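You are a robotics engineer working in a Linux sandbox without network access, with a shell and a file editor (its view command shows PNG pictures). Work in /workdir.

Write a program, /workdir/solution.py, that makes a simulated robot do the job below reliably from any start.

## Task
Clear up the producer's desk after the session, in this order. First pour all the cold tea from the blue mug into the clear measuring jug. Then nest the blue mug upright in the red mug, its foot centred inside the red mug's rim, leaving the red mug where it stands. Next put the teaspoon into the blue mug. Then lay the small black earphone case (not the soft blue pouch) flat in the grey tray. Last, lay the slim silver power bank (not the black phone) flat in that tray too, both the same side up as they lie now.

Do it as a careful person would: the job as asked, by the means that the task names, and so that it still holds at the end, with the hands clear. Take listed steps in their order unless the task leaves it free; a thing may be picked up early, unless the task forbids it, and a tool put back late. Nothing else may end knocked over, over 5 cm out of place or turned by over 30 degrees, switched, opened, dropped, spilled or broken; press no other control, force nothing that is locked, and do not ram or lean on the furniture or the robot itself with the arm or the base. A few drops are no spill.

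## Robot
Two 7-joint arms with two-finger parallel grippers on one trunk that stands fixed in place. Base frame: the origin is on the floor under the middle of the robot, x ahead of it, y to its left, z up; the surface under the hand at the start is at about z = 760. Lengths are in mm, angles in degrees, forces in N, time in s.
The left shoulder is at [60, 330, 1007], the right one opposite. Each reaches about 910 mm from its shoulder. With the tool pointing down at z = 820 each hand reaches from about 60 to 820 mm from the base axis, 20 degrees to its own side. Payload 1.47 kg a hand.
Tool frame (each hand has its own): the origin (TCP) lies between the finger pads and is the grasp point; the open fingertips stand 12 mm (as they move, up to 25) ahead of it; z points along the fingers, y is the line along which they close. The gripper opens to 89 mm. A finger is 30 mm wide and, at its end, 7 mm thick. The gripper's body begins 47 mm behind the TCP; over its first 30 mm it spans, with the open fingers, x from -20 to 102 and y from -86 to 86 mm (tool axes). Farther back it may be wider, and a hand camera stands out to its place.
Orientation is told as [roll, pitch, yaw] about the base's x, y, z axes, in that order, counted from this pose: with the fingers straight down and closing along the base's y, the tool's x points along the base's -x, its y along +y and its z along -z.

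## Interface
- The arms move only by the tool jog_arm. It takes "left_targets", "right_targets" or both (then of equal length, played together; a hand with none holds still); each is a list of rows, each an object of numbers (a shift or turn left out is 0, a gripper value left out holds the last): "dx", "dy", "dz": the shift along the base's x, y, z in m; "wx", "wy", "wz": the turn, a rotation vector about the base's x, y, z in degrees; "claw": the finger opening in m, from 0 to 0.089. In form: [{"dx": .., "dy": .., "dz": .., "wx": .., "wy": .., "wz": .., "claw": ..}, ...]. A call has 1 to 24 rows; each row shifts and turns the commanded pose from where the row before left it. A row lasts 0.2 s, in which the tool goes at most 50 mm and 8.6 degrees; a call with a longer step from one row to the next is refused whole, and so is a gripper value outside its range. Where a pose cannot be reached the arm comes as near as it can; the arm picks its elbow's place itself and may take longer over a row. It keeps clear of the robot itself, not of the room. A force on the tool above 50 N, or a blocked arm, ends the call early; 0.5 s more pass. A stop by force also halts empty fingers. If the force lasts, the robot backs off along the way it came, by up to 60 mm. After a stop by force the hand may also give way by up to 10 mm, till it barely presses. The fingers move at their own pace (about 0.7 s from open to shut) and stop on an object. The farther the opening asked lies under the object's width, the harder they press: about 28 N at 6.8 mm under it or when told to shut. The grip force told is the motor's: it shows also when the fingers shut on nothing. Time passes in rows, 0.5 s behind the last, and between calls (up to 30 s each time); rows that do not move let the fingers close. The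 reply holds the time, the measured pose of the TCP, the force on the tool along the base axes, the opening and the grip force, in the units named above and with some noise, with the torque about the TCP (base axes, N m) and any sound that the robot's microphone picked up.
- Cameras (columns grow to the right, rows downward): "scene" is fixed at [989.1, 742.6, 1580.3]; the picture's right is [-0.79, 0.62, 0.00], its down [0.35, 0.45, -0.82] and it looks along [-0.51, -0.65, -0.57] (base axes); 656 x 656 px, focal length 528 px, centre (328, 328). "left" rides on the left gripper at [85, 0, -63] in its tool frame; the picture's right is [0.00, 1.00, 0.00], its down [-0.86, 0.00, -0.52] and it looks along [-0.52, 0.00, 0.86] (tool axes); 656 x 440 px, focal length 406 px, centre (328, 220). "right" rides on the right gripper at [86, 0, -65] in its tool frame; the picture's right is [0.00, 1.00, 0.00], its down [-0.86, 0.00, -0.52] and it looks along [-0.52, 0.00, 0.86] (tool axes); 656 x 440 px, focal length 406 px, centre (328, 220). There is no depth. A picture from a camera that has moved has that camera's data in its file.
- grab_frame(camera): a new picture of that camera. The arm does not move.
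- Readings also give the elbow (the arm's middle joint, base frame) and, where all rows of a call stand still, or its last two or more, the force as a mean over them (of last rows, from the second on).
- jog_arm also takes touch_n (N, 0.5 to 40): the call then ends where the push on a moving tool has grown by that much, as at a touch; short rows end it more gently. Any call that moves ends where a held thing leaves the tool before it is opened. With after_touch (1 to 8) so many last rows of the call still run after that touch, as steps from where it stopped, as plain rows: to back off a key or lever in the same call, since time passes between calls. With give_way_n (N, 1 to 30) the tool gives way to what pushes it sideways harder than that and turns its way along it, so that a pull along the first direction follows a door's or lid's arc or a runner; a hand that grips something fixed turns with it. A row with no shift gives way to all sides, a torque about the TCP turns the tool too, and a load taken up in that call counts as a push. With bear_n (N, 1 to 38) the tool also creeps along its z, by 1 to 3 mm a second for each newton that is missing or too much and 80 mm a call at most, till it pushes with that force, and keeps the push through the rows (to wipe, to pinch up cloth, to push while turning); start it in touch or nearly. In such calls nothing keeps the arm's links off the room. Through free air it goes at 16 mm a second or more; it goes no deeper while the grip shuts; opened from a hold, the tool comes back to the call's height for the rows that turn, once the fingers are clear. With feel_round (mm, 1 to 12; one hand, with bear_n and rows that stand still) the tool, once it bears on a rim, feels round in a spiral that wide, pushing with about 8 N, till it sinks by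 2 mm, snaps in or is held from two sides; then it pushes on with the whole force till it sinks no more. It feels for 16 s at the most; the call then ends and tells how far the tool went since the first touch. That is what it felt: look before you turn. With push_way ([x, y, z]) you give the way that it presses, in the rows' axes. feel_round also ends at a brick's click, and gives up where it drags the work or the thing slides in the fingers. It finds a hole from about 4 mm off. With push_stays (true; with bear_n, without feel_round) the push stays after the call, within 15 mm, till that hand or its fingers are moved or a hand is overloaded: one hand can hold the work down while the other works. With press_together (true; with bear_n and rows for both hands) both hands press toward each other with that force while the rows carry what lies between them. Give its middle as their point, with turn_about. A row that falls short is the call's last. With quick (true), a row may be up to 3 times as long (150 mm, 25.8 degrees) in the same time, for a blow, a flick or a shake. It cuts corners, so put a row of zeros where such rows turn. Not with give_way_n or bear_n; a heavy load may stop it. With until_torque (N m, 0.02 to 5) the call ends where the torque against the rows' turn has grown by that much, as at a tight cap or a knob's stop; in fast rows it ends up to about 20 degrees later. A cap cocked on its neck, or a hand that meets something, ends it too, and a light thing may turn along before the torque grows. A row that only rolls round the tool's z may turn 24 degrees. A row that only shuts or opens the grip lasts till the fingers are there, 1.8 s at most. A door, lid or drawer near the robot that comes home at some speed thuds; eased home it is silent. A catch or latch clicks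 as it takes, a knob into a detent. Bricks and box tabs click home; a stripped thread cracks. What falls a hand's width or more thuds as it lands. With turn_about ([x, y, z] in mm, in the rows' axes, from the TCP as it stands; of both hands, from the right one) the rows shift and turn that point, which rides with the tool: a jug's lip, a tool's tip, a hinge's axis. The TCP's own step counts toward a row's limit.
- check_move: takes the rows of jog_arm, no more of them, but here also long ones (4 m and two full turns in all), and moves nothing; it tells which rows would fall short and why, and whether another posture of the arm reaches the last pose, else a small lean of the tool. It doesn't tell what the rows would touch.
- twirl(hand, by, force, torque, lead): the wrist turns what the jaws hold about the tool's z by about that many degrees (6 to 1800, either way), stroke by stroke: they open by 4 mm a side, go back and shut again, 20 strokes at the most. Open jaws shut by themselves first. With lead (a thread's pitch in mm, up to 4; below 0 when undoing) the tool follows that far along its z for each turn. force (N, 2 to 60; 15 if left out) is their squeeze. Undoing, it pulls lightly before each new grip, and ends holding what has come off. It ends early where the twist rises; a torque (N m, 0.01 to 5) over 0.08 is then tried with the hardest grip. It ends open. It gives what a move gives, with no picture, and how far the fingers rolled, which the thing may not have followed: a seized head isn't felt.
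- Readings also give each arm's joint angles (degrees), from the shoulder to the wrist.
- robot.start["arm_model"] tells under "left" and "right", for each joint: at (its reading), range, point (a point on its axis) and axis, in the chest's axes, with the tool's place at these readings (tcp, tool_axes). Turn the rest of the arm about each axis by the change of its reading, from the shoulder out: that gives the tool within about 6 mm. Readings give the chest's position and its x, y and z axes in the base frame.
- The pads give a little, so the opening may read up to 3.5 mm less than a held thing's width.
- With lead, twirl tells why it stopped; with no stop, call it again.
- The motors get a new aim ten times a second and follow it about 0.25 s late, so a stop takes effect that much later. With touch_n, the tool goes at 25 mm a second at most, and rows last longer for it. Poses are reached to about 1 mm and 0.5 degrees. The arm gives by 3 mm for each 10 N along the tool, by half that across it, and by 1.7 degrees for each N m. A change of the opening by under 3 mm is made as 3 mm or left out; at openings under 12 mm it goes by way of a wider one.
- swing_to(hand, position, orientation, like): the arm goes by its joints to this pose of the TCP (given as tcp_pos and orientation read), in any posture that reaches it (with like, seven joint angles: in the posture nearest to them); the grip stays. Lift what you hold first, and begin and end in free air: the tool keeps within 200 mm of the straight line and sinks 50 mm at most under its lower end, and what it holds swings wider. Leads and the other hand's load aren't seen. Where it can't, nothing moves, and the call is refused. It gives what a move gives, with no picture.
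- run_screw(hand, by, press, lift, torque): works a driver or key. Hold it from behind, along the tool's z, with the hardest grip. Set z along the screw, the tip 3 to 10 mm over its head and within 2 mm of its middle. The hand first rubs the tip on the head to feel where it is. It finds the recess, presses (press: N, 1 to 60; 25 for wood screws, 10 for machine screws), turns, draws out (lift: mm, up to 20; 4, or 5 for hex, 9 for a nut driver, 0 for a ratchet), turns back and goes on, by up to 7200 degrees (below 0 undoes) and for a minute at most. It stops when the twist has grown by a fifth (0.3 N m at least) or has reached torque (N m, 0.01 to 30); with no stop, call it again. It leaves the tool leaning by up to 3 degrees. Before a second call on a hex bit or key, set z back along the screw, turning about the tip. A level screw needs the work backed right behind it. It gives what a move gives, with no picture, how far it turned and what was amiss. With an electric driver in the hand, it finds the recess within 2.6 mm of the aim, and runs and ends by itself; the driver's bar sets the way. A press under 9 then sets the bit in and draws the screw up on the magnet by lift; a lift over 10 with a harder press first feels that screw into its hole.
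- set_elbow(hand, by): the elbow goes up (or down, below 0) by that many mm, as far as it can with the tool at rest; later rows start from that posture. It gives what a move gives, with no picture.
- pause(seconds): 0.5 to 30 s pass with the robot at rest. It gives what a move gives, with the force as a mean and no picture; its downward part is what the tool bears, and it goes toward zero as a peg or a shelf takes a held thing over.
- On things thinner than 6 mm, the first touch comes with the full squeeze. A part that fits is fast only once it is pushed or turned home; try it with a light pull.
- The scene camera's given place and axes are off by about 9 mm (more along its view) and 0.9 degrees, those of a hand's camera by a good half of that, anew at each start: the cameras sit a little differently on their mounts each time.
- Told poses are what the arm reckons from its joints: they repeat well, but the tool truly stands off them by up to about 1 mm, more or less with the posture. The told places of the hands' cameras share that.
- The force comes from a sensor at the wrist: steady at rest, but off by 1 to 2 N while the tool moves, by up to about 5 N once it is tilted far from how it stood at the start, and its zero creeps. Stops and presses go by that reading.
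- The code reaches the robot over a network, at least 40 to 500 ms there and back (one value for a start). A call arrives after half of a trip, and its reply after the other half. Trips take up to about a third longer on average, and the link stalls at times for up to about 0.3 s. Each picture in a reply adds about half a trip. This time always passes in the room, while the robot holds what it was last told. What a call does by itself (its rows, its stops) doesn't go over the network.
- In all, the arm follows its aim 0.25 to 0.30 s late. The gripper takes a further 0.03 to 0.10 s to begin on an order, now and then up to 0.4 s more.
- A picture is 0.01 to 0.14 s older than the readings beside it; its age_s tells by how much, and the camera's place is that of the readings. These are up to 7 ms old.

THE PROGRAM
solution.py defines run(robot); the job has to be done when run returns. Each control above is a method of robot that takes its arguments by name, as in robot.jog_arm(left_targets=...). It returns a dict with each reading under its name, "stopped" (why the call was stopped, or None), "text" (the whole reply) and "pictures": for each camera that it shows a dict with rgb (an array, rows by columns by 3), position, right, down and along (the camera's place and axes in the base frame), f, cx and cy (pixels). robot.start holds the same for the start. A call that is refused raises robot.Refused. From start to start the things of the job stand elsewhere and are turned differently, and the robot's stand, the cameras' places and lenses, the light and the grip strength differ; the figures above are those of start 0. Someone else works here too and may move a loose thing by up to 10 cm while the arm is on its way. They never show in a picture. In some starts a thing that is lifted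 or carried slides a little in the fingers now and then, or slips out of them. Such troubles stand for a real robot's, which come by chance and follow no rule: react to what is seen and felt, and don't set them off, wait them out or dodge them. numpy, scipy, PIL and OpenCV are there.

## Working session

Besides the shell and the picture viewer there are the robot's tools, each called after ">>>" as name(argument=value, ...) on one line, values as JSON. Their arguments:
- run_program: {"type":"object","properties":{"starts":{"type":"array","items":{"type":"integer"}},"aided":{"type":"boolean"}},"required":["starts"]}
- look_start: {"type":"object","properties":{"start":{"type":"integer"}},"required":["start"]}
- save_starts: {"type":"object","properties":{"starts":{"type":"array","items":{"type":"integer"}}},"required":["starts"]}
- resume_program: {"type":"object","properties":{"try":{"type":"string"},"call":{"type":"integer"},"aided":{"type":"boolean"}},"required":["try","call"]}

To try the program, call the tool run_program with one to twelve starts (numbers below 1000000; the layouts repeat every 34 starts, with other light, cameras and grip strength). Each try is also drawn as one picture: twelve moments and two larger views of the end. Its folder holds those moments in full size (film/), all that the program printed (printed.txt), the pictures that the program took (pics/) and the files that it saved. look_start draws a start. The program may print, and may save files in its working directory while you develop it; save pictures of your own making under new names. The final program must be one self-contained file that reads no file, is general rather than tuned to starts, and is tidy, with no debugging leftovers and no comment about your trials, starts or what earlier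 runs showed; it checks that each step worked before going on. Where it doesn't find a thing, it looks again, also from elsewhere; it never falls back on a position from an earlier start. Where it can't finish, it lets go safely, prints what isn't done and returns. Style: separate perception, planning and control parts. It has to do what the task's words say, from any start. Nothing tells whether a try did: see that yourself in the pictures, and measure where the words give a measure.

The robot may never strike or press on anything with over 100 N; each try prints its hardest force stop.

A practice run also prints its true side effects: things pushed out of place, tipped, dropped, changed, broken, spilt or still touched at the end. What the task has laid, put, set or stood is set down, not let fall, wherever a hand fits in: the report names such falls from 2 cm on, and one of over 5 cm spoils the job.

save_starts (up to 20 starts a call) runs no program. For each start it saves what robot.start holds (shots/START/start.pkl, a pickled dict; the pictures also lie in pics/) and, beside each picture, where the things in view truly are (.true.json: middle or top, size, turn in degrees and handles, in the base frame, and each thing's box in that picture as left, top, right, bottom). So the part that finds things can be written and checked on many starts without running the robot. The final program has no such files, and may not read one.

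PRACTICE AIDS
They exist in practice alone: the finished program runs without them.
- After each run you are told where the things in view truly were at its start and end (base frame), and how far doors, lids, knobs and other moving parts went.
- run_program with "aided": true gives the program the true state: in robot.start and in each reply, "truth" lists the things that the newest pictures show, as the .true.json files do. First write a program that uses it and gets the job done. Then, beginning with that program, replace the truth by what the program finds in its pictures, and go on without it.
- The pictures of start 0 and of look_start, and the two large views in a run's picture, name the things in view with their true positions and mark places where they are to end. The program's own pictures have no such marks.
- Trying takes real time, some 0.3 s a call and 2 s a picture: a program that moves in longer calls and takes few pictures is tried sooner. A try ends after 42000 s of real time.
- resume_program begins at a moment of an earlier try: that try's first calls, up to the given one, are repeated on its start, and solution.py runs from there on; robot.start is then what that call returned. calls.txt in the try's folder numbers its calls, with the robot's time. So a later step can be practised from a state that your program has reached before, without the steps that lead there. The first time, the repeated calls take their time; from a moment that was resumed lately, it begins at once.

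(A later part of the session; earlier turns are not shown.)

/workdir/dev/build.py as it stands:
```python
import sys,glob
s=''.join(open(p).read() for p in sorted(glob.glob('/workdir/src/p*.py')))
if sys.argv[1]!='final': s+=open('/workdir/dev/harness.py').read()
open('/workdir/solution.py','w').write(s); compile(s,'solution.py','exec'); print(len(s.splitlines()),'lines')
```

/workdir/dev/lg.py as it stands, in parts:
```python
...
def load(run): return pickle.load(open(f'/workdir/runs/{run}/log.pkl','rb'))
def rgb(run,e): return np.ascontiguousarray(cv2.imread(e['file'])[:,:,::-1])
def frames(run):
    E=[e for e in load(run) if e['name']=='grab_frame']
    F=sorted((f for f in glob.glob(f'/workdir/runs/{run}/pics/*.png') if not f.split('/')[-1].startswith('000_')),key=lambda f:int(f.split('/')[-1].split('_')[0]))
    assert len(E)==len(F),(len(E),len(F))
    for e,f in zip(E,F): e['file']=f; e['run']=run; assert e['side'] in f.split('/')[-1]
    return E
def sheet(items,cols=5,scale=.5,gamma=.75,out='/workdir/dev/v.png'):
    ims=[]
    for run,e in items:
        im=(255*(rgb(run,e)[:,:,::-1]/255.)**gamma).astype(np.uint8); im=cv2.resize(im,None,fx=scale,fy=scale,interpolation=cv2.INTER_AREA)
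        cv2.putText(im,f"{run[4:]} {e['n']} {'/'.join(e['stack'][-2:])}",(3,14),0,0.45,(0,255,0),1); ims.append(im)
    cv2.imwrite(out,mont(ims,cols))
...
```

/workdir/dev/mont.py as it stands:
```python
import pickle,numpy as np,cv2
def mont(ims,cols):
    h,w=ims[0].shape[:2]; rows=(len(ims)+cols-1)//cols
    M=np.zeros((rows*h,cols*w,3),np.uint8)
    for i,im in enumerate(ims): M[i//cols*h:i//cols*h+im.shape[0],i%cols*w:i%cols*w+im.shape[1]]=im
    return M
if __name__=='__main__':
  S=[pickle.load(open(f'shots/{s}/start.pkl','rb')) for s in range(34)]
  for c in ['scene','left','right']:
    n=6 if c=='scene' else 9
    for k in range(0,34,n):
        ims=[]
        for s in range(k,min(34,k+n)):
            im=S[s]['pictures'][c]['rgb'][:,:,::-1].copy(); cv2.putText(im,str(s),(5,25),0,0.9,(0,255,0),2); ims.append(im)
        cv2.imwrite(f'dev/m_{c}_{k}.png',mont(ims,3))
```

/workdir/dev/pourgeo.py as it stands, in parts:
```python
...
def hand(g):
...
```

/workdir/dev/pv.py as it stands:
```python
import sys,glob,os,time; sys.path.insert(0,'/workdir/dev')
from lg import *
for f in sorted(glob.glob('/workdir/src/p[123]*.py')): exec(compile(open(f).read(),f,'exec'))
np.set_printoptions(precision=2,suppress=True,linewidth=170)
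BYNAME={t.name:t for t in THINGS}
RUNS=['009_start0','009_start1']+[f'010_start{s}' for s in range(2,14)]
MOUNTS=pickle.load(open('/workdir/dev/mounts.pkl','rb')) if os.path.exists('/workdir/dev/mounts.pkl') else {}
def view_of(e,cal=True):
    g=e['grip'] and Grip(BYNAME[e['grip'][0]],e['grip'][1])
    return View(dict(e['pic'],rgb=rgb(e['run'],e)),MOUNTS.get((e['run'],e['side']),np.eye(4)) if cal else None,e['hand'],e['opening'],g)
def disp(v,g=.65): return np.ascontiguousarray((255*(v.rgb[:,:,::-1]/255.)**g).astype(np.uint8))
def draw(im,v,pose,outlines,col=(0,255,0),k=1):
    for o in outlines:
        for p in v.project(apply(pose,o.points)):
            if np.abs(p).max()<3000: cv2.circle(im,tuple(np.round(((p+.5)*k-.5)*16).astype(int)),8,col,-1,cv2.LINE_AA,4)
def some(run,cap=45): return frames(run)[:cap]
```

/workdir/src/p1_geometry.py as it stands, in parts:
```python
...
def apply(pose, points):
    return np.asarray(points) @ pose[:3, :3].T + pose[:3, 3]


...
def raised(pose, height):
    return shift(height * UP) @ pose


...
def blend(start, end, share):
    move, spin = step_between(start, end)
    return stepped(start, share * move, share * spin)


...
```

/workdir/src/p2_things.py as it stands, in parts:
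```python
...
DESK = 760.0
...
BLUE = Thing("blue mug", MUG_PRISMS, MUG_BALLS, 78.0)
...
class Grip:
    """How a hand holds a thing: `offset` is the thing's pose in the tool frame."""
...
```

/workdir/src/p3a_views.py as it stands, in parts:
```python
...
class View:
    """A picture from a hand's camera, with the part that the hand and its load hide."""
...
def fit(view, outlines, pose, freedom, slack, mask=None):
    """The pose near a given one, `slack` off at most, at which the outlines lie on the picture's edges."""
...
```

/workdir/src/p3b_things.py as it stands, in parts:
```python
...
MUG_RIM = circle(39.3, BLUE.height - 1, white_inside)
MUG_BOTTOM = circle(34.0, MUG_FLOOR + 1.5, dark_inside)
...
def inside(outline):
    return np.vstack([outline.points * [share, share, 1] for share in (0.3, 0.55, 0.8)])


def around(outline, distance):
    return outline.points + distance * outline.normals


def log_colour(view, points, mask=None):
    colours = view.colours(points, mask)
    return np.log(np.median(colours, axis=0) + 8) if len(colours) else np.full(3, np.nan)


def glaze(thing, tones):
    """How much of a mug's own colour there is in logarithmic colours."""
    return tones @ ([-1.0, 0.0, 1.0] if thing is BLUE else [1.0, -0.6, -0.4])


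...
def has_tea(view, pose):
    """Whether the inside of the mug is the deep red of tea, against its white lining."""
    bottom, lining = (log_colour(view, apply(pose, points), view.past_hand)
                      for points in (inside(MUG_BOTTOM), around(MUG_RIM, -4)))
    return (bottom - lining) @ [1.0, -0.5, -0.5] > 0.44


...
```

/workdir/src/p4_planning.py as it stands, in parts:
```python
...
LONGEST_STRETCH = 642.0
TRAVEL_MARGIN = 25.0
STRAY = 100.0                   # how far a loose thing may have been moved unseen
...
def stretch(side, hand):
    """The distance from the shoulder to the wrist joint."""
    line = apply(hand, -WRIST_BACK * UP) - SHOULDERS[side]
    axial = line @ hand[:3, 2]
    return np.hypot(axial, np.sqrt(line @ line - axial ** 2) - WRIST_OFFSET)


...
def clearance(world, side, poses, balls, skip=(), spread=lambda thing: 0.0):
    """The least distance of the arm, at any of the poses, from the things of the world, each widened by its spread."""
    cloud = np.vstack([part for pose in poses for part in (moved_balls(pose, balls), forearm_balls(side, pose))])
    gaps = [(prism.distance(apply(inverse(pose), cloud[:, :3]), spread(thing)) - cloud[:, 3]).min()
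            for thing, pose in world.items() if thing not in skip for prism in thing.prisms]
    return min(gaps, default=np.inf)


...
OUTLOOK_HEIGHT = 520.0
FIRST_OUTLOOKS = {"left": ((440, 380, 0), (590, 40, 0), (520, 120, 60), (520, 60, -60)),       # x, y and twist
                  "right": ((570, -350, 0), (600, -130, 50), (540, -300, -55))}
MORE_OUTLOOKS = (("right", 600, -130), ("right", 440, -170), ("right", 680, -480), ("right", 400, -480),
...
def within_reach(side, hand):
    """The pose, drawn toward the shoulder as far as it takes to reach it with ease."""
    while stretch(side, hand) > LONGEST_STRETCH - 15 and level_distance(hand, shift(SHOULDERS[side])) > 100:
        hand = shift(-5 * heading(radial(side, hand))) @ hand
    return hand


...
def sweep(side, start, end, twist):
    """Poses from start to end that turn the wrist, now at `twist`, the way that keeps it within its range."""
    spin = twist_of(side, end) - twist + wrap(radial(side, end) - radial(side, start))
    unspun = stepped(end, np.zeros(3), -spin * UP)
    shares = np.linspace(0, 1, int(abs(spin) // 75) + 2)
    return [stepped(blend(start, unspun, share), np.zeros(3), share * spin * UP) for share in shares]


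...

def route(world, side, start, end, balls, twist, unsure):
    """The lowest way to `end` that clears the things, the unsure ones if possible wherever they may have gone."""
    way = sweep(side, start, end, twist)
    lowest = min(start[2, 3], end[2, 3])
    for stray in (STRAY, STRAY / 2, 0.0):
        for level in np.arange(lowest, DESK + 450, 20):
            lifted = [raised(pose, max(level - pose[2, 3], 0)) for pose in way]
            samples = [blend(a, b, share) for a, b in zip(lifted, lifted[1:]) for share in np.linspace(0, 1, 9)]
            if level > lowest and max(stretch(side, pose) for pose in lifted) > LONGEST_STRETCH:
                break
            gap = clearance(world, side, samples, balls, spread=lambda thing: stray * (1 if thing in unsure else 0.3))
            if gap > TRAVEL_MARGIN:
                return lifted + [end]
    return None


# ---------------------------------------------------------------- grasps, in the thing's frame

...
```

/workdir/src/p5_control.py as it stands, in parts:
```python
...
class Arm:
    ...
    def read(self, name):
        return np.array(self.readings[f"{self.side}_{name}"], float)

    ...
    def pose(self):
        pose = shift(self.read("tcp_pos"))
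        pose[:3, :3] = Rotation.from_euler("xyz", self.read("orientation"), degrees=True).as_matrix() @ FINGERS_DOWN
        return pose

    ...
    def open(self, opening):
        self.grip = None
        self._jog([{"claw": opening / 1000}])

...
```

```bash
cd /workdir; export OMP_NUM_THREADS=1 OPENBLAS_NUM_THREADS=1; python dev/lg.py c 011_start14 237 265; cat > dev/pv2.py <<'E'
exec(open('/workdir/dev/pv.py').read())
for f in sorted(glob.glob('/workdir/src/p[4-9]*.py')): exec(compile(open(f).read(),f,'exec'))
def live(e):
    g=e['grip'] and Grip(BYNAME[e['grip'][0]],e['grip'][1])
    return View(dict(e['pic'],rgb=rgb(e['run'],e)),e['mount'],e['hand'],e['opening'],g)
def frame(run,n): return [e for e in frames(run) if e['n']==n][0]
def world_of(e): return {BYNAME[k]:v for k,v in e['world'].items()}
E
cat > dev/t.py <<'E'
exec(open('/workdir/dev/pv2.py').read())
it=[]
for run in ('011_start14','011_start15'):
  for e in frames(run):
    if 'pour' in e['stack'] or (run.endswith('15') and 'move_mug' in e['stack'] and e['n']<165):
        v=live(e); 
        if v.grip:
            p=v.hand@v.grip.offset; b,l=(log_colour(v,apply(p,x),v.past_hand) for x in (inside(MUG_BOTTOM),around(MUG_RIM,-4)))
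            print(run,e['n'],e['stack'][-1],(b-l)@[1,-.5,-.5],np.exp(b)-8,np.exp(l)-8,[(k,x is not None) for k,x in e['finds']]); it.append((run,e))
sheet(it[:12],cols=4)
E
python dev/t.py
```

```text
238 jog l 10 412.9 [400.6, 375.8, 1179.9] J [-12, -48, 2, 133, 3, 64, -3] el 1242 F [-0.5, -0.2, 0.0] g 76.8 
239 jog r 8 415.2 [681.3, -102.8, 1052.5] J [26, 14, -7, 98, 3, 37, -1] el 1279 F [-0.4, 0.3, 0.6] g 88.8 
240 pau r 0 416.3 [681.4, -103.0, 1052.7] J [26, 14, -7, 98, 3, 37, -1] el 1279 F [-0.12, 0.46, 0.57] g 88.8 
243 jog r 1 418.3 [681.5, -103.0, 1052.7] J [26, 14, -7, 98, 3, 37, -1] el 1279 F [-0.15, 0.43, 0.57] g 72.0 
244 jog r 14 421.9 [718.6, -91.5, 880.9] J [29, 52, -17, 55, 14, 71, 88] el 1146 F [0.0, 0.6, 0.5] g 72.0 
245 pau r 0 422.9 [718.6, -91.6, 881.2] J [29, 52, -17, 55, 14, 71, 88] el 1146 F [0.22, 0.66, 0.55] g 72.0 
247 jog r 4 424.6 [718.8, -91.5, 819.8] J [29, 56, -16, 59, 15, 64, 87] el 1130 F [0.2, 0.1, 0.9] g 72.0 
248 pau r 0 425.6 [718.9, -91.0, 821.0] J [29, 56, -16, 60, 15, 64, 87] el 1131 F [0.04, 0.47, 0.73] g 72.0 
250 jog r 1 426.6 [717.7, -91.1, 821.3] J [29, 54, -16, 62, 14, 62, 87] el 1136 F [0.2, 0.5, 0.5] g 72.0 
251 jog r 9 429.0 [717.5, -91.1, 786.7] J [29, 58, -16, 62, 15, 59, 87] el 1122 F [-0.5, 0.6, 0.7] g 72.0 
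252 jog r 1 430.0 [717.7, -90.9, 787.1] J [29, 58, -16, 62, 15, 59, 87] el 1122 F [0.02, 0.71, 1.08] g 49.9 
253 pau r 0 431.1 [717.6, -90.9, 787.1] J [29, 58, -16, 62, 15, 59, 87] el 1122 F [0.29, 0.91, 1.49] g 49.9 
254 jog r 4 432.4 [717.6, -91.8, 832.1] J [29, 54, -16, 60, 14, 64, 87] el 1138 F [0.4, -0.2, -0.6] g 49.9 
256 jog r 7 434.8 [718.3, -91.5, 902.8] J [28, 52, -16, 53, 13, 74, 88] el 1149 F [0.0, 0.4, -0.6] g 49.9 
257 jog r 2 435.8 [717.7, -90.6, 891.2] J [28, 52, -16, 55, 13, 72, 88] el 1149 F [0.0, 0.1, -0.6] g 49.9 
258 jog r 4 437.2 [717.5, -91.1, 831.9] J [28, 54, -16, 60, 14, 64, 88] el 1137 F [-0.2, 0.5, -0.6] g 49.9 
259 jog r 9 439.6 [717.8, -91.4, 796.9] J [30, 57, -18, 62, 17, 61, 86] el 1124 F [-0.1, 0.5, -0.4] g 49.9 
260 jog r 19 442.3 [717.5, -91.6, 787.1] J [30, 58, -18, 62, 17, 60, 86] el 1121 F [0.3, 0.7, 1.2] g 49.9 T
261 jog r 1 443.3 [717.5, -91.7, 787.1] J [30, 58, -18, 62, 17, 60, 86] el 1121 F [0.3, 0.7, 0.69] g 62.3 
262 jog r 5 445.7 [717.4, -91.9, 830.9] J [30, 54, -18, 60, 16, 64, 86] el 1136 F [0.2, 0.7, 0.3] g 62.3 
263 jog r 3 446.9 [716.9, -91.7, 890.7] J [30, 52, -18, 55, 15, 72, 87] el 1150 F [0.3, 0.5, 0.4] g 62.3 
264 jog r 11 449.8 [529.6, -349.2, 1178.8] J [35, -28, -28, 117, -20, 58, 15] el 1288 F [-0.2, 0.4, 0.6] g 62.3 
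265 jog r 12 452.8 [712.9, -129.6, 1054.9] J [30, 41, -42, 59, 57, 86, -87] el 1204 F [0.0, 0.6, 0.7] g 62.3 
011_start14 129 approach 0.7701891660690308 [28.62  3.5  12.77] [62.94 46.51 68.73] [('held', True), ('measuring jug', True)]
011_start14 133 pour 0.8119723796844482 [29.32  3.1  13.98] [62.81 48.75 70.51] [('held', True), ('measuring jug', False)]
011_start14 141 pour 0.33432626724243164 [41.38 14.87 39.84] [65.16 50.46 72.19] [('held', True)]
011_start15 64 approach 0.774043083190918 [28.2   3.43 18.01] [ 82.22  68.66 105.26] [('held', True), ('measuring jug', True)]
011_start15 69 pour 0.8865313529968262 [28.93  2.84 16.84] [ 74.55  64.3  101.56] [('held', True), ('measuring jug', True)]
011_start15 77 pour 0.4263956546783447 [39.73 10.55 43.67] [ 81.02  61.33 104.86] [('held', True)]
011_start15 82 approach 0.34623920917510986 [42.15 17.83 47.58] [ 81.29  67.97 111.76] [('held', True), ('measuring jug', True)]
011_start15 87 pour 0.4196699857711792 [41.37 11.47 45.63] [ 86.7   66.47 111.41] [('held', True), ('measuring jug', True)]
011_start15 95 pour 0.4309260845184326 [36.87  8.82 40.59] [78.23 58.33 99.7 ] [('held', True)]
011_start15 100 approach 0.5459531545639038 [35.02  6.29 35.05] [66.57 51.4  84.74] [('held', True), ('measuring jug', True)]
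011_start15 105 pour 0.5334538221359253 [38.19  9.27 41.57] [ 73.35  63.19 100.39] [('held', True), ('measuring jug', True)]
011_start15 113 pour 0.45041322708129883 [40.68 10.58 44.51] [ 84.43  64.77 110.95] [('held', True)]
011_start15 146 approach 0.16144418716430664 [38.19 20.39 45.02] [ 86.32  67.39 107.04] [('held', True), ('measuring jug', True)]
011_start15 151 pour 0.25205540657043457 [39.23 19.11 46.34] [ 91.73  78.6  117.61] [('held', True), ('measuring jug', True)]
011_start15 159 pour 0.25165557861328125 [39.21 19.47 46.34] [ 84.19  72.92 108.33] [('held', True)]
```

View /workdir/dev/v.png

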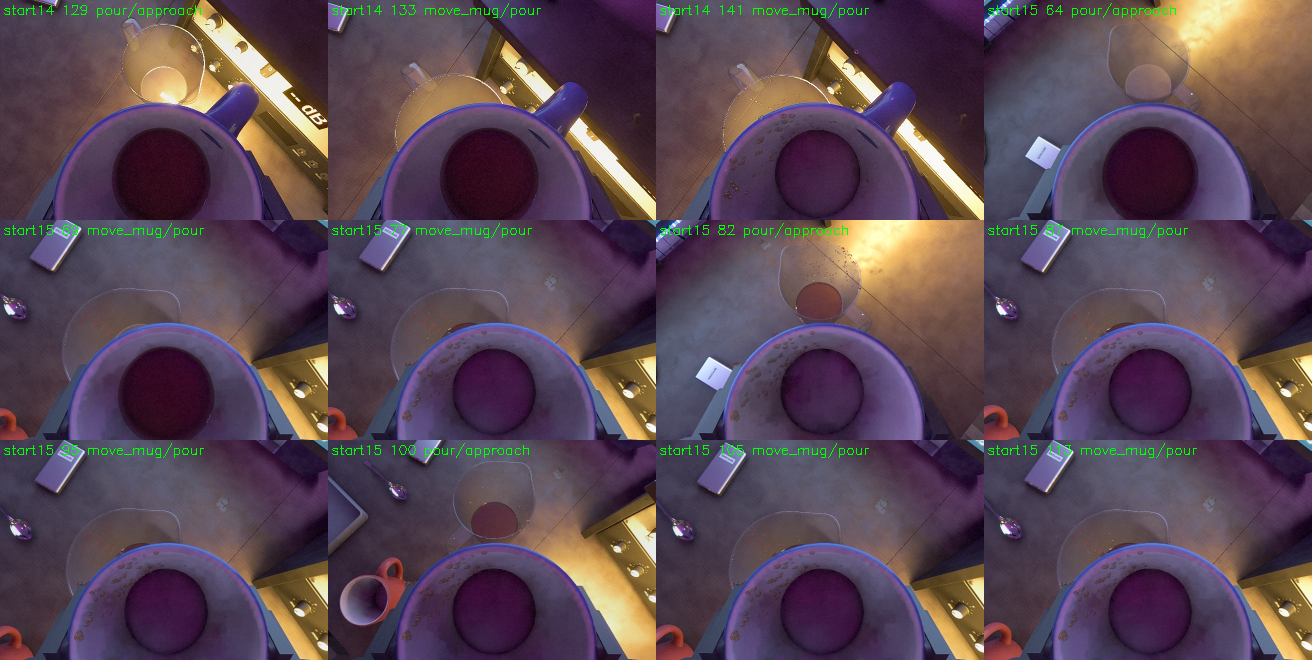

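```bash
cd /workdir; export OMP_NUM_THREADS=1 OPENBLAS_NUM_THREADS=1; cat > dev/t.py <<'E'
exec(open('/workdir/dev/pv2.py').read())
for run in RUNS+['011_start14','011_start15']:
  T=[];E=[];poured=False
  L=load(run); first=min([e['n'] for e in L if e['name']=='pause' and e['kw']['seconds']==3.0] or [9999])
  for e in frames(run):
    if e['grip'] and e['grip'][0]=='blue mug':
        v=live(e) if run[:3]=='011' else view_of(e)
        p=fit(v,[MUG_RIM],v.hand@v.grip.offset,(0,1,2),7,v.past_hand); b,l=(log_colour(v,apply(p,x),v.past_hand) for x in (inside(MUG_BOTTOM),around(MUG_RIM,-4)))
        (T if e['n']<first else E).append([(b-l)@[1,0,-1],(b-l)@[0,0,-1],(b-l)@[1,-.5,-.5]])
  print(run,'tea',np.min(T,0),'empty',np.max(E,0) if E else None)
E
python dev/t.py
```

```text
009_start0 tea [0.47 1.21 0.65] empty [0.18 0.92 0.32]
009_start1 tea [0.5  1.29 0.69] empty [0.18 0.77 0.35]
010_start2 tea [0.49 1.29 0.63] empty [0.18 0.9  0.32]
010_start3 tea [0.46 1.23 0.73] empty [0.19 0.84 0.36]
010_start4 tea [0.56 1.58 0.73] empty [0.12 0.91 0.23]
010_start5 tea [0.75 1.43 0.94] empty [0.14 0.83 0.25]
010_start6 tea [0.65 1.44 0.81] empty [0.13 0.84 0.2 ]
010_start7 tea [0.6  1.41 0.73] empty [0.16 0.86 0.32]
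010_start8 tea [0.57 1.45 0.72] empty [0.18 0.82 0.33]
010_start9 tea [0.48 1.21 0.73] empty [0.12 0.79 0.21]
010_start10 tea [0.63 1.39 0.8 ] empty [0.17 0.92 0.3 ]
010_start11 tea [0.47 1.2  0.71] empty [0.16 0.69 0.31]
010_start12 tea [0.54 1.36 0.72] empty [0.09 0.84 0.15]
010_start13 tea [0.54 1.02 0.83] empty [0.2  0.71 0.39]
011_start14 tea [0.63 1.29 0.78] empty [0.19 0.81 0.3 ]
011_start15 tea [0.57 1.34 0.79] empty [0.22 0.87 0.54]
```

```bash
cd /workdir; cat > dev/ed.py <<'E'
import glob
def sub(part, old, new, count=1):
    path=glob.glob(f'/workdir/src/{part}*.py')[0]; s=open(path).read(); assert old in s,(path,old); open(path,'w').write(s.replace(old,new,count))
def between(part, a, b, new):
    path=glob.glob(f'/workdir/src/{part}*.py')[0]; s=open(path).read(); i=s.index(a); j=s.index(b,i) if b else len(s); open(path,'w').write(s[:i]+new+s[j:])
E
python - <<'E'
exec(open('/workdir/dev/ed.py').read())
sub('p3b','return (bottom - lining) @ [1.0, -0.5, -0.5] > 0.44','return -glaze(BLUE, bottom - lining) > 0.34')
between('p4','def route(','# ---------------------------------------------------------------- grasps','''def route(world, side, start, end, balls, twist, unsure):
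    """The lowest way to `end` that clears the things, the unsure ones if possible wherever they may have gone."""
    way = sweep(side, start, end, twist)
    for stray, level in product((STRAY, STRAY / 2, 0.0), np.arange(min(start[2, 3], end[2, 3]), DESK + 450, 20)):
        lifted = [raised(pose, max(level - pose[2, 3], 0)) for pose in way]
        lifted = [pose if stretch(side, pose) <= LONGEST_STRETCH else within_reach(side, pose) for pose in lifted]
        samples = [blend(a, b, share) for a, b in zip(lifted, lifted[1:]) for share in np.linspace(0, 1, 9)]
        gap = clearance(world, side, samples, balls, spread=lambda thing: stray * (1 if thing in unsure else 0.3))
        if gap > TRAVEL_MARGIN:
            return lifted + [end]
    return None


''')
sub('p4','''FIRST_OUTLOOKS = {"left": ((440, 380, 0), (590, 40, 0), (520, 120, 60), (520, 60, -60)),       # x, y and twist
''','''FIRST_OUTLOOKS = {"left": ((440, 380, 0), (380, 540, 0), (590, 40, 0), (520, 120, 60), (520, 60, -60)),  # x, y, twist
''')
E
python dev/build.py dev
```

```text
1797 lines
```

>>> run_program(starts=[14,16,17,18,19,20,21,22], aided=true)

```text
start 14: the program ran to its end; ended at 404 s after 251 calls; force stops 0; side effects: none; picture: runs/012_start14/film.png
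truly, at the start (base frame, mm): mug middle [360.0, -422.0, 807.0], turned 176.0 degrees; measuring jug middle [694.0, -433.0, 832.0], turned 71.0 degrees; mug middle [660.0, 72.0, 807.0], turned -98.0 degrees; teaspoon middle [375.0, -85.0, 767.0], turned 7.0 degrees; earphone case middle [287.0, 542.0, 809.0], turned -178.0 degrees; drive tray top [430.0, 80.0, 763.0], turned -90.0 degrees; slim power bank middle [719.0, -91.0, 766.0], turned 16.0 degrees; drive tray middle [430.0, 80.0, 772.0], turned -90.0 degrees
truly, at the end (base frame, mm): mug middle [679.0, 85.0, 899.0], turned -17.0 degrees; measuring jug middle [694.0, -433.0, 832.0], turned 71.0 degrees; mug middle [659.0, 72.0, 807.0], turned -98.0 degrees; teaspoon middle [681.0, 86.0, 921.0], turned 168.0 degrees; earphone case middle [432.0, 18.0, 779.0], turned 0.0 degrees; drive tray top [430.0, 80.0, 763.0], turned -90.0 degrees; slim power bank middle [431.0, 134.0, 770.0], turned 0.0 degrees; right light bar middle [862.0, -442.0, 1091.0], turned -90.0 degrees; soft pouch middle [437.0, 576.0, 809.0]; mobile phone middle [425.0, 269.0, 764.0], turned -93.0 degrees; microphone preamp low cut selector middle [786.0, -529.0, 875.0], turned to -0.0 degrees (shut 0.0, open 120.0); padded laptop sleeve middle [415.0, 547.0, 777.0], turned -89.0 degrees
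truly, parts that move: microphone preamp gain knob turns from 0 (shut) to 270 (open) degrees: -0 at the start, -0 to -0 on the way, -0 at the end; microphone preamp low cut selector turns from 0 (shut) to 120 (open) degrees: -0 at the start, -0 to -0 on the way, -0 at the end; headphone amplifier guest level knob turns from 0 (shut) to 270 (open) degrees: -0 at the start, -0 to -0 on the way, -0 at the end; headphone amplifier drums level knob turns from 0 (shut) to 270 (open) degrees: -0 at the start, -0 to -0 on the way, -0 at the end; headphone amplifier singer level knob turns from 0 (shut) to 270 (open) degrees: -0 at the start, -0 to -0 on the way, -0 at the end; microphone preamp pad switch turns from -7 (shut) to 7 (open) degrees: -7 at the start, -7 to -7 on the way, -7 at the end; left light bar power key slides from 0 (shut) to 3 (open) mm: -0 at the start, -0 to -0 on the way, -0 at the end; keyboard tray slides from 0 (shut) to 170 (open) mm: 0 at the start, 0 to 0 on the way, 0 at the end
  TRUTH moved teaspoon [375. -85. 760.] -> [ 382. -150.  760.] tilt 13 call 113 jog_arm
  TRUTH moved teaspoon [ 382. -150.  760.] -> [ 383. -155.  760.] tilt 5 call 114 pause
  stop 201 stopped in row 4 (right hand): the held thing left the tool; the commanded pose is now the measured one
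Setback: the power bank left the fingers
The desk is cleared.
  steps [45, 102, 151, 184, 242, 251] short None cpu 46

start 16: the program ran to its end; ended at 478 s after 279 calls; force stops 0; side effects: teaspoon on the floor; picture: runs/012_start16/film.png
truly, at the start (base frame, mm): mug middle [451.0, -338.0, 807.0], turned -95.0 degrees; measuring jug middle [612.0, -369.0, 832.0], turned -22.0 degrees; mug middle [701.0, 13.0, 807.0], turned 65.0 degrees; teaspoon middle [317.0, -211.0, 767.0], turned -59.0 degrees; earphone case middle [297.0, 407.0, 809.0], turned 180.0 degrees; drive tray top [430.0, 30.0, 763.0], turned -90.0 degrees; slim power bank middle [565.0, 70.0, 766.0], turned 83.0 degrees
truly, at the end (base frame, mm): mug middle [712.0, -3.0, 899.0], turned 1.0 degrees; measuring jug middle [612.0, -369.0, 832.0], turned -22.0 degrees; mug middle [701.0, 13.0, 807.0], turned 66.0 degrees; earphone case middle [297.0, 407.0, 809.0], turned 180.0 degrees; drive tray top [430.0, 30.0, 763.0], turned -90.0 degrees; slim power bank middle [565.0, 70.0, 766.0], turned 83.0 degrees; soft pouch middle [437.0, 526.0, 809.0]; padded laptop sleeve middle [415.0, 497.0, 777.0], turned -89.0 degrees; microphone preamp gain knob middle [801.0, -521.0, 875.0], turned to -0.0 degrees (shut 0.0, open 270.0); mobile phone middle [425.0, 219.0, 764.0], turned -93.0 degrees
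truly, parts that move: microphone preamp gain knob turns from 0 (shut) to 270 (open) degrees: -0 at the start, -0 to -0 on the way, -0 at the end; left light bar power key slides from 0 (shut) to 3 (open) mm: -0 at the start, -0 to -0 on the way, -0 at the end; headphone amplifier singer level knob turns from 0 (shut) to 270 (open) degrees: -0 at the start, -0 to -0 on the way, -0 at the end; headphone amplifier drums level knob turns from 0 (shut) to 270 (open) degrees: -0 at the start, -0 to -0 on the way, -0 at the end; headphone amplifier guest level knob turns from 0 (shut) to 270 (open) degrees: -0 at the start, -0 to -0 on the way, -0 at the end; keyboard tray slides from 0 (shut) to 170 (open) mm: 0 at the start, 0 to 0 on the way, 0 at the end; right light bar power key slides from 0 (shut) to 3 (open) mm: -0 at the start, -0 to -0 on the way, -0 at the end; microphone preamp low cut selector turns from 0 (shut) to 120 (open) degrees: -0 at the start, -0 to -0 on the way, -0 at the end
  no mount 25 3
  stop 125 stopped in row 7 (right hand): the held thing left the tool; the commanded pose is now the measured one
Setback: the teaspoon left the fingers
  miss teaspoon 131 locate
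  miss teaspoon 134 locate
  miss teaspoon 137 locate
  miss teaspoon 225 hover_over
Setback: the teaspoon is not where it was expected
  miss teaspoon 231 locate
  off teaspoon 435.7 merit 0.46 234 locate
  miss teaspoon 240 hover_over
Setback: the teaspoon is not where it was expected
  off teaspoon 436.0 merit 0.46 246 locate
  miss teaspoon 252 hover_over
Setback: the teaspoon is not where it was expected
  off teaspoon 436.5 merit 0.43 258 locate
  miss teaspoon 264 hover_over
Setback: the teaspoon is not where it was expected
  off teaspoon 437.5 merit 0.46 270 locate
  miss teaspoon 276 hover_over
Setback: the teaspoon is not where it was expected
Not done: putting the teaspoon into the blue mug; laying the earphone case in the tray; laying the power bank in the tray; seeing that all still holds
  steps [45, 104, 279] short None cpu 55

start 17: the program ran to its end; ended at 416 s after 232 calls; force stops 0; side effects: none; picture: runs/012_start17/film.png
truly, at the start (base frame, mm): mug middle [511.0, -215.0, 807.0], turned 73.0 degrees; measuring jug middle [730.0, -377.0, 832.0], turned -8.0 degrees; mug middle [739.0, -29.0, 807.0], turned -148.0 degrees; teaspoon middle [488.0, -61.0, 767.0], turned -19.0 degrees; earphone case middle [369.0, 621.0, 809.0], turned 4.0 degrees; drive tray top [480.0, 130.0, 763.0], turned -90.0 degrees; slim power bank middle [764.0, 134.0, 766.0], turned -8.0 degrees
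truly, at the end (base frame, mm): mug middle [765.0, -5.0, 899.0], turned 50.0 degrees; measuring jug middle [730.0, -377.0, 832.0], turned -8.0 degrees; mug middle [739.0, -29.0, 807.0], turned -148.0 degrees; teaspoon middle [773.0, -6.0, 924.0], turned -145.0 degrees; earphone case middle [482.0, 188.0, 779.0], turned 180.0 degrees; drive tray top [480.0, 130.0, 763.0], turned -90.0 degrees; slim power bank middle [481.0, 84.0, 770.0], turned 0.0 degrees; right light bar middle [912.0, -392.0, 1091.0], turned -90.0 degrees; right light bar power key middle [894.0, -392.0, 960.0], slid to -0.0 (shut 0.0, open 3.0); mobile phone middle [475.0, 319.0, 764.0], turned -93.0 degrees
truly, parts that move: right light bar power key slides from 0 (shut) to 3 (open) mm: -0 at the start, -0 to -0 on the way, -0 at the end; microphone preamp gain knob turns from 0 (shut) to 270 (open) degrees: -0 at the start, -0 to -0 on the way, -0 at the end; headphone amplifier singer level knob turns from 0 (shut) to 270 (open) degrees: -0 at the start, -0 to -0 on the way, -0 at the end; headphone amplifier drums level knob turns from 0 (shut) to 270 (open) degrees: -0 at the start, -0 to -0 on the way, -0 at the end; headphone amplifier guest level knob turns from 0 (shut) to 270 (open) degrees: -0 at the start, -0 to -0 on the way, -0 at the end; microphone preamp low cut selector turns from 0 (shut) to 120 (open) degrees: -0 at the start, -0 to -0 on the way, -0 at the end; wide screen power key slides from 0 (shut) to 3 (open) mm: -0 at the start, -0 to -0 on the way, -0 at the end
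  no mount 25 3
  stock {'blue mug': 9, 'red mug': 9, 'measuring jug': 13} 25
Setback: the fingers met something above the earphone case
The desk is cleared.
  steps [45, 101, 139, 187, 225, 232] short None cpu 42

start 18: the program ran to its end; ended at 991 s after 512 calls; force stops 0; side effects: teaspoon on the floor; picture: runs/012_start18/film.png
truly, at the start (base frame, mm): mug middle [460.0, -340.0, 807.0], turned -96.0 degrees; measuring jug middle [773.0, -395.0, 832.0], turned -145.0 degrees; mug middle [789.0, 70.0, 807.0], turned -96.0 degrees; teaspoon middle [448.0, -170.0, 767.0], turned -19.0 degrees; earphone case middle [567.0, 462.0, 809.0], turned 112.0 degrees; drive tray top [530.0, 80.0, 763.0], turned -90.0 degrees; slim power bank middle [776.0, -126.0, 766.0], turned 160.0 degrees
truly, at the end (base frame, mm): mug middle [809.0, 83.0, 899.0], turned -16.0 degrees; measuring jug middle [773.0, -395.0, 832.0], turned -145.0 degrees; mug middle [789.0, 70.0, 807.0], turned -96.0 degrees; teaspoon middle [389.0, -189.0, 7.0], turned 180.0 degrees; earphone case middle [567.0, 462.0, 809.0], turned 112.0 degrees; drive tray top [530.0, 80.0, 763.0], turned -90.0 degrees; slim power bank middle [776.0, -126.0, 766.0], turned 160.0 degrees; soft pouch middle [537.0, 576.0, 809.0]; mobile phone middle [525.0, 269.0, 764.0], turned -93.0 degrees
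truly, parts that move: microphone preamp low cut selector turns from 0 (shut) to 120 (open) degrees: -0 at the start, -0 to -0 on the way, -0 at the end; microphone preamp pad switch turns from -7 (shut) to 7 (open) degrees: -7 at the start, -7 to -7 on the way, -7 at the end; microphone preamp gain knob turns from 0 (shut) to 270 (open) degrees: -0 at the start, -0 to -0 on the way, -0 at the end; headphone amplifier drums level knob turns from 0 (shut) to 270 (open) degrees: -0 at the start, -0 to -0 on the way, -0 at the end; headphone amplifier singer level knob turns from 0 (shut) to 270 (open) degrees: -0 at the start, -0 to -0 on the way, -0 at the end; headphone amplifier guest level knob turns from 0 (shut) to 270 (open) degrees: -0 at the start, -0 to -0 on the way, -0 at the end; upper screen power key slides from 0 (shut) to 3 (open) mm: -0 at the start, -0 to -0 on the way, -0 at the end; right light bar power key slides from 0 (shut) to 3 (open) mm: -0 at the start, -0 to -0 on the way, -0 at the end
  stock {'blue mug': None, 'measuring jug': None} 25
  stop 136 stopped in row 9 (left hand): the held thing left the tool; the commanded pose is now the measured one
Setback: the teaspoon left the fingers
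  miss teaspoon 140 locate
  miss teaspoon 143 locate
  miss teaspoon 146 locate
  off teaspoon 444.6 merit 0.51 149 locate
  miss teaspoon 155 hover_over
Setback: the teaspoon is not where it was expected
  miss teaspoon 161 locate
  miss teaspoon 164 locate
  miss teaspoon 167 locate
Setback: the teaspoon is not to be seen
  miss teaspoon 249 locate
  miss teaspoon 252 locate
  miss teaspoon 255 locate
Setback: the teaspoon is not to be seen
  miss teaspoon 338 locate
  miss teaspoon 341 locate
  miss teaspoon 344 locate
Setback: the teaspoon is not to be seen
  miss teaspoon 426 locate
  miss teaspoon 429 locate
  miss teaspoon 432 locate
Setback: the teaspoon is not to be seen
Not done: putting the teaspoon into the blue mug; laying the earphone case in the tray; laying the power bank in the tray; seeing that all still holds
  steps [53, 112, 512] short 1 cpu 82

start 19: the program ran to its end; ended at 351 s after 218 calls; force stops 0; side effects: none; picture: runs/012_start19/film.png
truly, at the start (base frame, mm): mug middle [517.0, -441.0, 807.0], turned -86.0 degrees; measuring jug middle [681.0, -498.0, 832.0], turned -75.0 degrees; mug middle [694.0, -310.0, 807.0], turned 35.0 degrees; teaspoon middle [533.0, -222.0, 767.0], turned -62.0 degrees; earphone case middle [357.0, 441.0, 809.0], turned 53.0 degrees; drive tray top [480.0, 30.0, 763.0], turned -90.0 degrees; slim power bank middle [785.0, -10.0, 766.0], turned -16.0 degrees; drive tray middle [480.0, 30.0, 772.0], turned -90.0 degrees
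truly, at the end (base frame, mm): mug middle [693.0, -332.0, 899.0], turned -40.0 degrees; measuring jug middle [681.0, -498.0, 832.0], turned -75.0 degrees; mug middle [694.0, -310.0, 807.0], turned 35.0 degrees; teaspoon middle [699.0, -324.0, 921.0], turned 170.0 degrees; earphone case middle [482.0, -30.0, 779.0], turned 0.0 degrees; drive tray top [480.0, 30.0, 763.0], turned -90.0 degrees; slim power bank middle [481.0, 87.0, 770.0], turned 0.0 degrees; soft pouch middle [487.0, 526.0, 809.0]; right light bar middle [912.0, -492.0, 1091.0], turned -90.0 degrees; padded laptop sleeve middle [465.0, 497.0, 777.0], turned -89.0 degrees; mobile phone middle [475.0, 219.0, 764.0], turned -93.0 degrees
truly, parts that move: headphone amplifier drums level knob turns from 0 (shut) to 270 (open) degrees: -0 at the start, -0 to -0 on the way, -0 at the end; headphone amplifier singer level knob turns from 0 (shut) to 270 (open) degrees: -0 at the start, -0 to -0 on the way, -0 at the end; headphone amplifier guest level knob turns from 0 (shut) to 270 (open) degrees: -0 at the start, -0 to -0 on the way, -0 at the end; microphone preamp pad switch turns from -7 (shut) to 7 (open) degrees: -7 at the start, -7 to -7 on the way, -7 at the end; microphone preamp low cut selector turns from 0 (shut) to 120 (open) degrees: -0 at the start, -0 to -0 on the way, -0 at the end; microphone preamp gain knob turns from 0 (shut) to 270 (open) degrees: -0 at the start, -0 to -0 on the way, -0 at the end; left light bar power key slides from 0 (shut) to 3 (open) mm: -0 at the start, -0 to -0 on the way, -0 at the end
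The desk is cleared.
  steps [45, 102, 142, 175, 211, 218] short None cpu 45

start 20: the program ran to its end; ended at 401 s after 239 calls; force stops 0; side effects: none; picture: runs/012_start20/film.png
truly, at the start (base frame, mm): mug middle [570.0, -381.0, 807.0], turned 101.0 degrees; measuring jug middle [762.0, -397.0, 832.0], turned -5.0 degrees; mug middle [696.0, -271.0, 807.0], turned 1.0 degrees; teaspoon middle [414.0, -355.0, 767.0], turned -76.0 degrees; earphone case middle [439.0, 314.0, 809.0], turned 22.0 degrees; drive tray top [530.0, -70.0, 763.0], turned -90.0 degrees; slim power bank middle [777.0, -154.0, 766.0], turned -29.0 degrees
truly, at the end (base frame, mm): mug middle [695.0, -263.0, 898.0], turned 24.0 degrees; measuring jug middle [762.0, -397.0, 832.0], turned -5.0 degrees; mug middle [696.0, -271.0, 807.0], turned 1.0 degrees; teaspoon middle [699.0, -265.0, 921.0], turned -166.0 degrees; earphone case middle [530.0, -21.0, 779.0], turned 0.0 degrees; drive tray top [530.0, -70.0, 763.0], turned -90.0 degrees; slim power bank middle [531.0, -126.0, 770.0], turned 0.0 degrees; soft pouch middle [537.0, 426.0, 809.0]; padded laptop sleeve middle [515.0, 397.0, 777.0], turned -89.0 degrees
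truly, parts that move: headphone amplifier singer level knob turns from 0 (shut) to 270 (open) degrees: -0 at the start, -0 to -0 on the way, -0 at the end; microphone preamp gain knob turns from 0 (shut) to 270 (open) degrees: -0 at the start, -0 to -0 on the way, -0 at the end; headphone amplifier drums level knob turns from 0 (shut) to 270 (open) degrees: -0 at the start, -0 to -0 on the way, -0 at the end; microphone preamp low cut selector turns from 0 (shut) to 120 (open) degrees: -0 at the start, -0 to -0 on the way, -0 at the end; headphone amplifier guest level knob turns from 0 (shut) to 270 (open) degrees: -0 at the start, -0 to -0 on the way, -0 at the end; left light bar power key slides from 0 (shut) to 3 (open) mm: -0 at the start, -0 to -0 on the way, -0 at the end
  stock {'measuring jug': 124} 25
  stock {'measuring jug': 123} 46
Setback: no way is in reach
  lean nested 2.0 true 1 108
Setback: no way is in reach
Setback: no way is in reach
The desk is cleared.
  steps [46, 108, 145, 180, 231, 239] short None cpu 46

start 21: the program ran to its end; ended at 1171 s after 584 calls; force stops 0; side effects: tea mug tipped; picture: runs/012_start21/film.png
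truly, at the start (base frame, mm): mug middle [385.0, -412.0, 807.0], turned -136.0 degrees; measuring jug middle [653.0, -546.0, 832.0], turned 70.0 degrees; mug middle [663.0, -354.0, 807.0], turned -52.0 degrees; teaspoon middle [446.0, -301.0, 767.0], turned 168.0 degrees; earphone case middle [312.0, 354.0, 809.0], turned 163.0 degrees; drive tray top [430.0, -70.0, 763.0], turned -90.0 degrees; slim power bank middle [625.0, -93.0, 766.0], turned 131.0 degrees
truly, at the end (base frame, mm): mug middle [395.0, -392.0, 805.0], turned -140.0 degrees; measuring jug middle [645.0, -555.0, 832.0], turned 71.0 degrees; mug middle [663.0, -354.0, 807.0], turned -52.0 degrees; teaspoon middle [446.0, -301.0, 767.0], turned 168.0 degrees; earphone case middle [312.0, 354.0, 809.0], turned 163.0 degrees; slim power bank middle [625.0, -93.0, 766.0], turned 131.0 degrees; soft pouch middle [437.0, 426.0, 809.0]; padded laptop sleeve middle [415.0, 397.0, 777.0], turned -89.0 degrees; right light bar middle [862.0, -592.0, 1091.0], turned -90.0 degrees; small potted succulent middle [713.0, 594.0, 974.0], turned -90.0 degrees; small wireless keyboard middle [776.0, 442.0, 951.0], turned -75.0 degrees
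truly, parts that move: left light bar power key slides from 0 (shut) to 3 (open) mm: -0 at the start, -0 to -0 on the way, -0 at the end; headphone amplifier singer level knob turns from 0 (shut) to 270 (open) degrees: -0 at the start, -0 to -0 on the way, -0 at the end; right light bar power key slides from 0 (shut) to 3 (open) mm: -0 at the start, -0 to -0 on the way, -0 at the end; headphone amplifier drums level knob turns from 0 (shut) to 270 (open) degrees: -0 at the start, -0 to -0 on the way, -0 at the end; headphone amplifier guest level knob turns from 0 (shut) to 270 (open) degrees: -0 at the start, -0 to -0 on the way, -0 at the end; wide screen power key slides from 0 (shut) to 3 (open) mm: -0 at the start, -0 to -0 on the way, -0 at the end; microphone preamp gain knob turns from 0 (shut) to 270 (open) degrees: -0 at the start, -0 to -0 on the way, -0 at the end; microphone preamp low cut selector turns from 0 (shut) to 120 (open) degrees: -0 at the start, -0 to -0 on the way, -0 at the end
  TRUTH moved measuring jug [ 649. -558.  760.] -> [ 647. -554.  760.] tilt 0 call 78 jog_arm
  miss held 80 pour
  miss held 84 approach
  miss measuring jug 84 approach
  miss held 88 approach
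  miss measuring jug 88 approach
  miss held 92 approach
  miss held 96 pour
  miss held 104 pour
  miss held 108 approach
  miss measuring jug 108 approach
  miss held 112 approach
  miss measuring jug 112 approach
  miss held 116 approach
  miss held 121 pour
  TRUTH moved measuring jug [ 647. -554.  760.] -> [ 660. -537.  766.] tilt 16 call 123 jog_arm
  TRUTH moved measuring jug [ 660. -537.  766.] -> [ 644. -560.  760.] tilt 0 call 124 jog_arm
  TRUTH moved measuring jug [ 644. -560.  760.] -> [ 643. -563.  760.] tilt 0 call 126 jog_arm
  TRUTH moved measuring jug [ 643. -563.  760.] -> [ 641. -568.  760.] tilt 0 call 127 jog_arm
  miss held 129 pour
Setback: there is still tea in the blue mug
  miss held 132 recover
  miss blue mug 144 locate
  miss blue mug 147 locate
  miss blue mug 150 locate
Setback: the blue mug is not to be seen
  miss blue mug 232 locate
  miss blue mug 235 locate
  miss blue mug 238 locate
Setback: the blue mug is not to be seen
  miss blue mug 321 locate
  miss blue mug 324 locate
  miss blue mug 327 locate
Setback: the blue mug is not to be seen
  miss blue mug 410 locate
  miss blue mug 413 locate
  miss blue mug 416 locate
Setback: the blue mug is not to be seen
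  miss blue mug 498 locate
  miss blue mug 501 locate
  miss blue mug 504 locate
Setback: the blue mug is not to be seen
Not done: pouring the tea and nesting the mugs; putting the teaspoon into the blue mug; laying the earphone case in the tray; laying the power bank in the tray; seeing that all still holds
  steps [46, 584] short None cpu 55

start 22: the program ran to its end; ended at 368 s after 223 calls; force stops 0; side effects: none; picture: runs/012_start22/film.png
truly, at the start (base frame, mm): mug middle [415.0, -453.0, 807.0], turned 100.0 degrees; measuring jug middle [635.0, -391.0, 832.0], turned 89.0 degrees; mug middle [685.0, -115.0, 807.0], turned -132.0 degrees; teaspoon middle [528.0, -310.0, 767.0], turned 77.0 degrees; earphone case middle [351.0, 393.0, 809.0], turned -27.0 degrees; drive tray top [480.0, -20.0, 763.0], turned -90.0 degrees; slim power bank middle [609.0, -4.0, 766.0], turned 88.0 degrees
truly, at the end (base frame, mm): mug middle [682.0, -113.0, 898.0], turned -143.0 degrees; measuring jug middle [635.0, -391.0, 832.0], turned 89.0 degrees; mug middle [685.0, -115.0, 807.0], turned -132.0 degrees; teaspoon middle [713.0, -97.0, 921.0], turned -170.0 degrees; earphone case middle [480.0, -82.0, 779.0], turned -180.0 degrees; drive tray top [480.0, -20.0, 763.0], turned -90.0 degrees; slim power bank middle [480.0, 26.0, 770.0], turned 179.0 degrees; soft pouch middle [487.0, 476.0, 809.0]; padded laptop sleeve middle [465.0, 447.0, 777.0], turned -89.0 degrees
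truly, parts that move: headphone amplifier singer level knob turns from 0 (shut) to 270 (open) degrees: -0 at the start, -0 to -0 on the way, -0 at the end; headphone amplifier drums level knob turns from 0 (shut) to 270 (open) degrees: -0 at the start, -0 to -0 on the way, -0 at the end; headphone amplifier guest level knob turns from 0 (shut) to 270 (open) degrees: -0 at the start, -0 to -0 on the way, -0 at the end
  stock {'blue mug': None} 25
  lean nested 2.2 true 3 107
  off teaspoon 5.3 merit 0.68 119 hover_over
  TRUTH moved earphone case [351. 393. 794.] -> [354. 392. 794.] tilt 0 call 161 jog_arm
The desk is cleared.
  steps [49, 107, 146, 179, 216, 223] short None cpu 42
```

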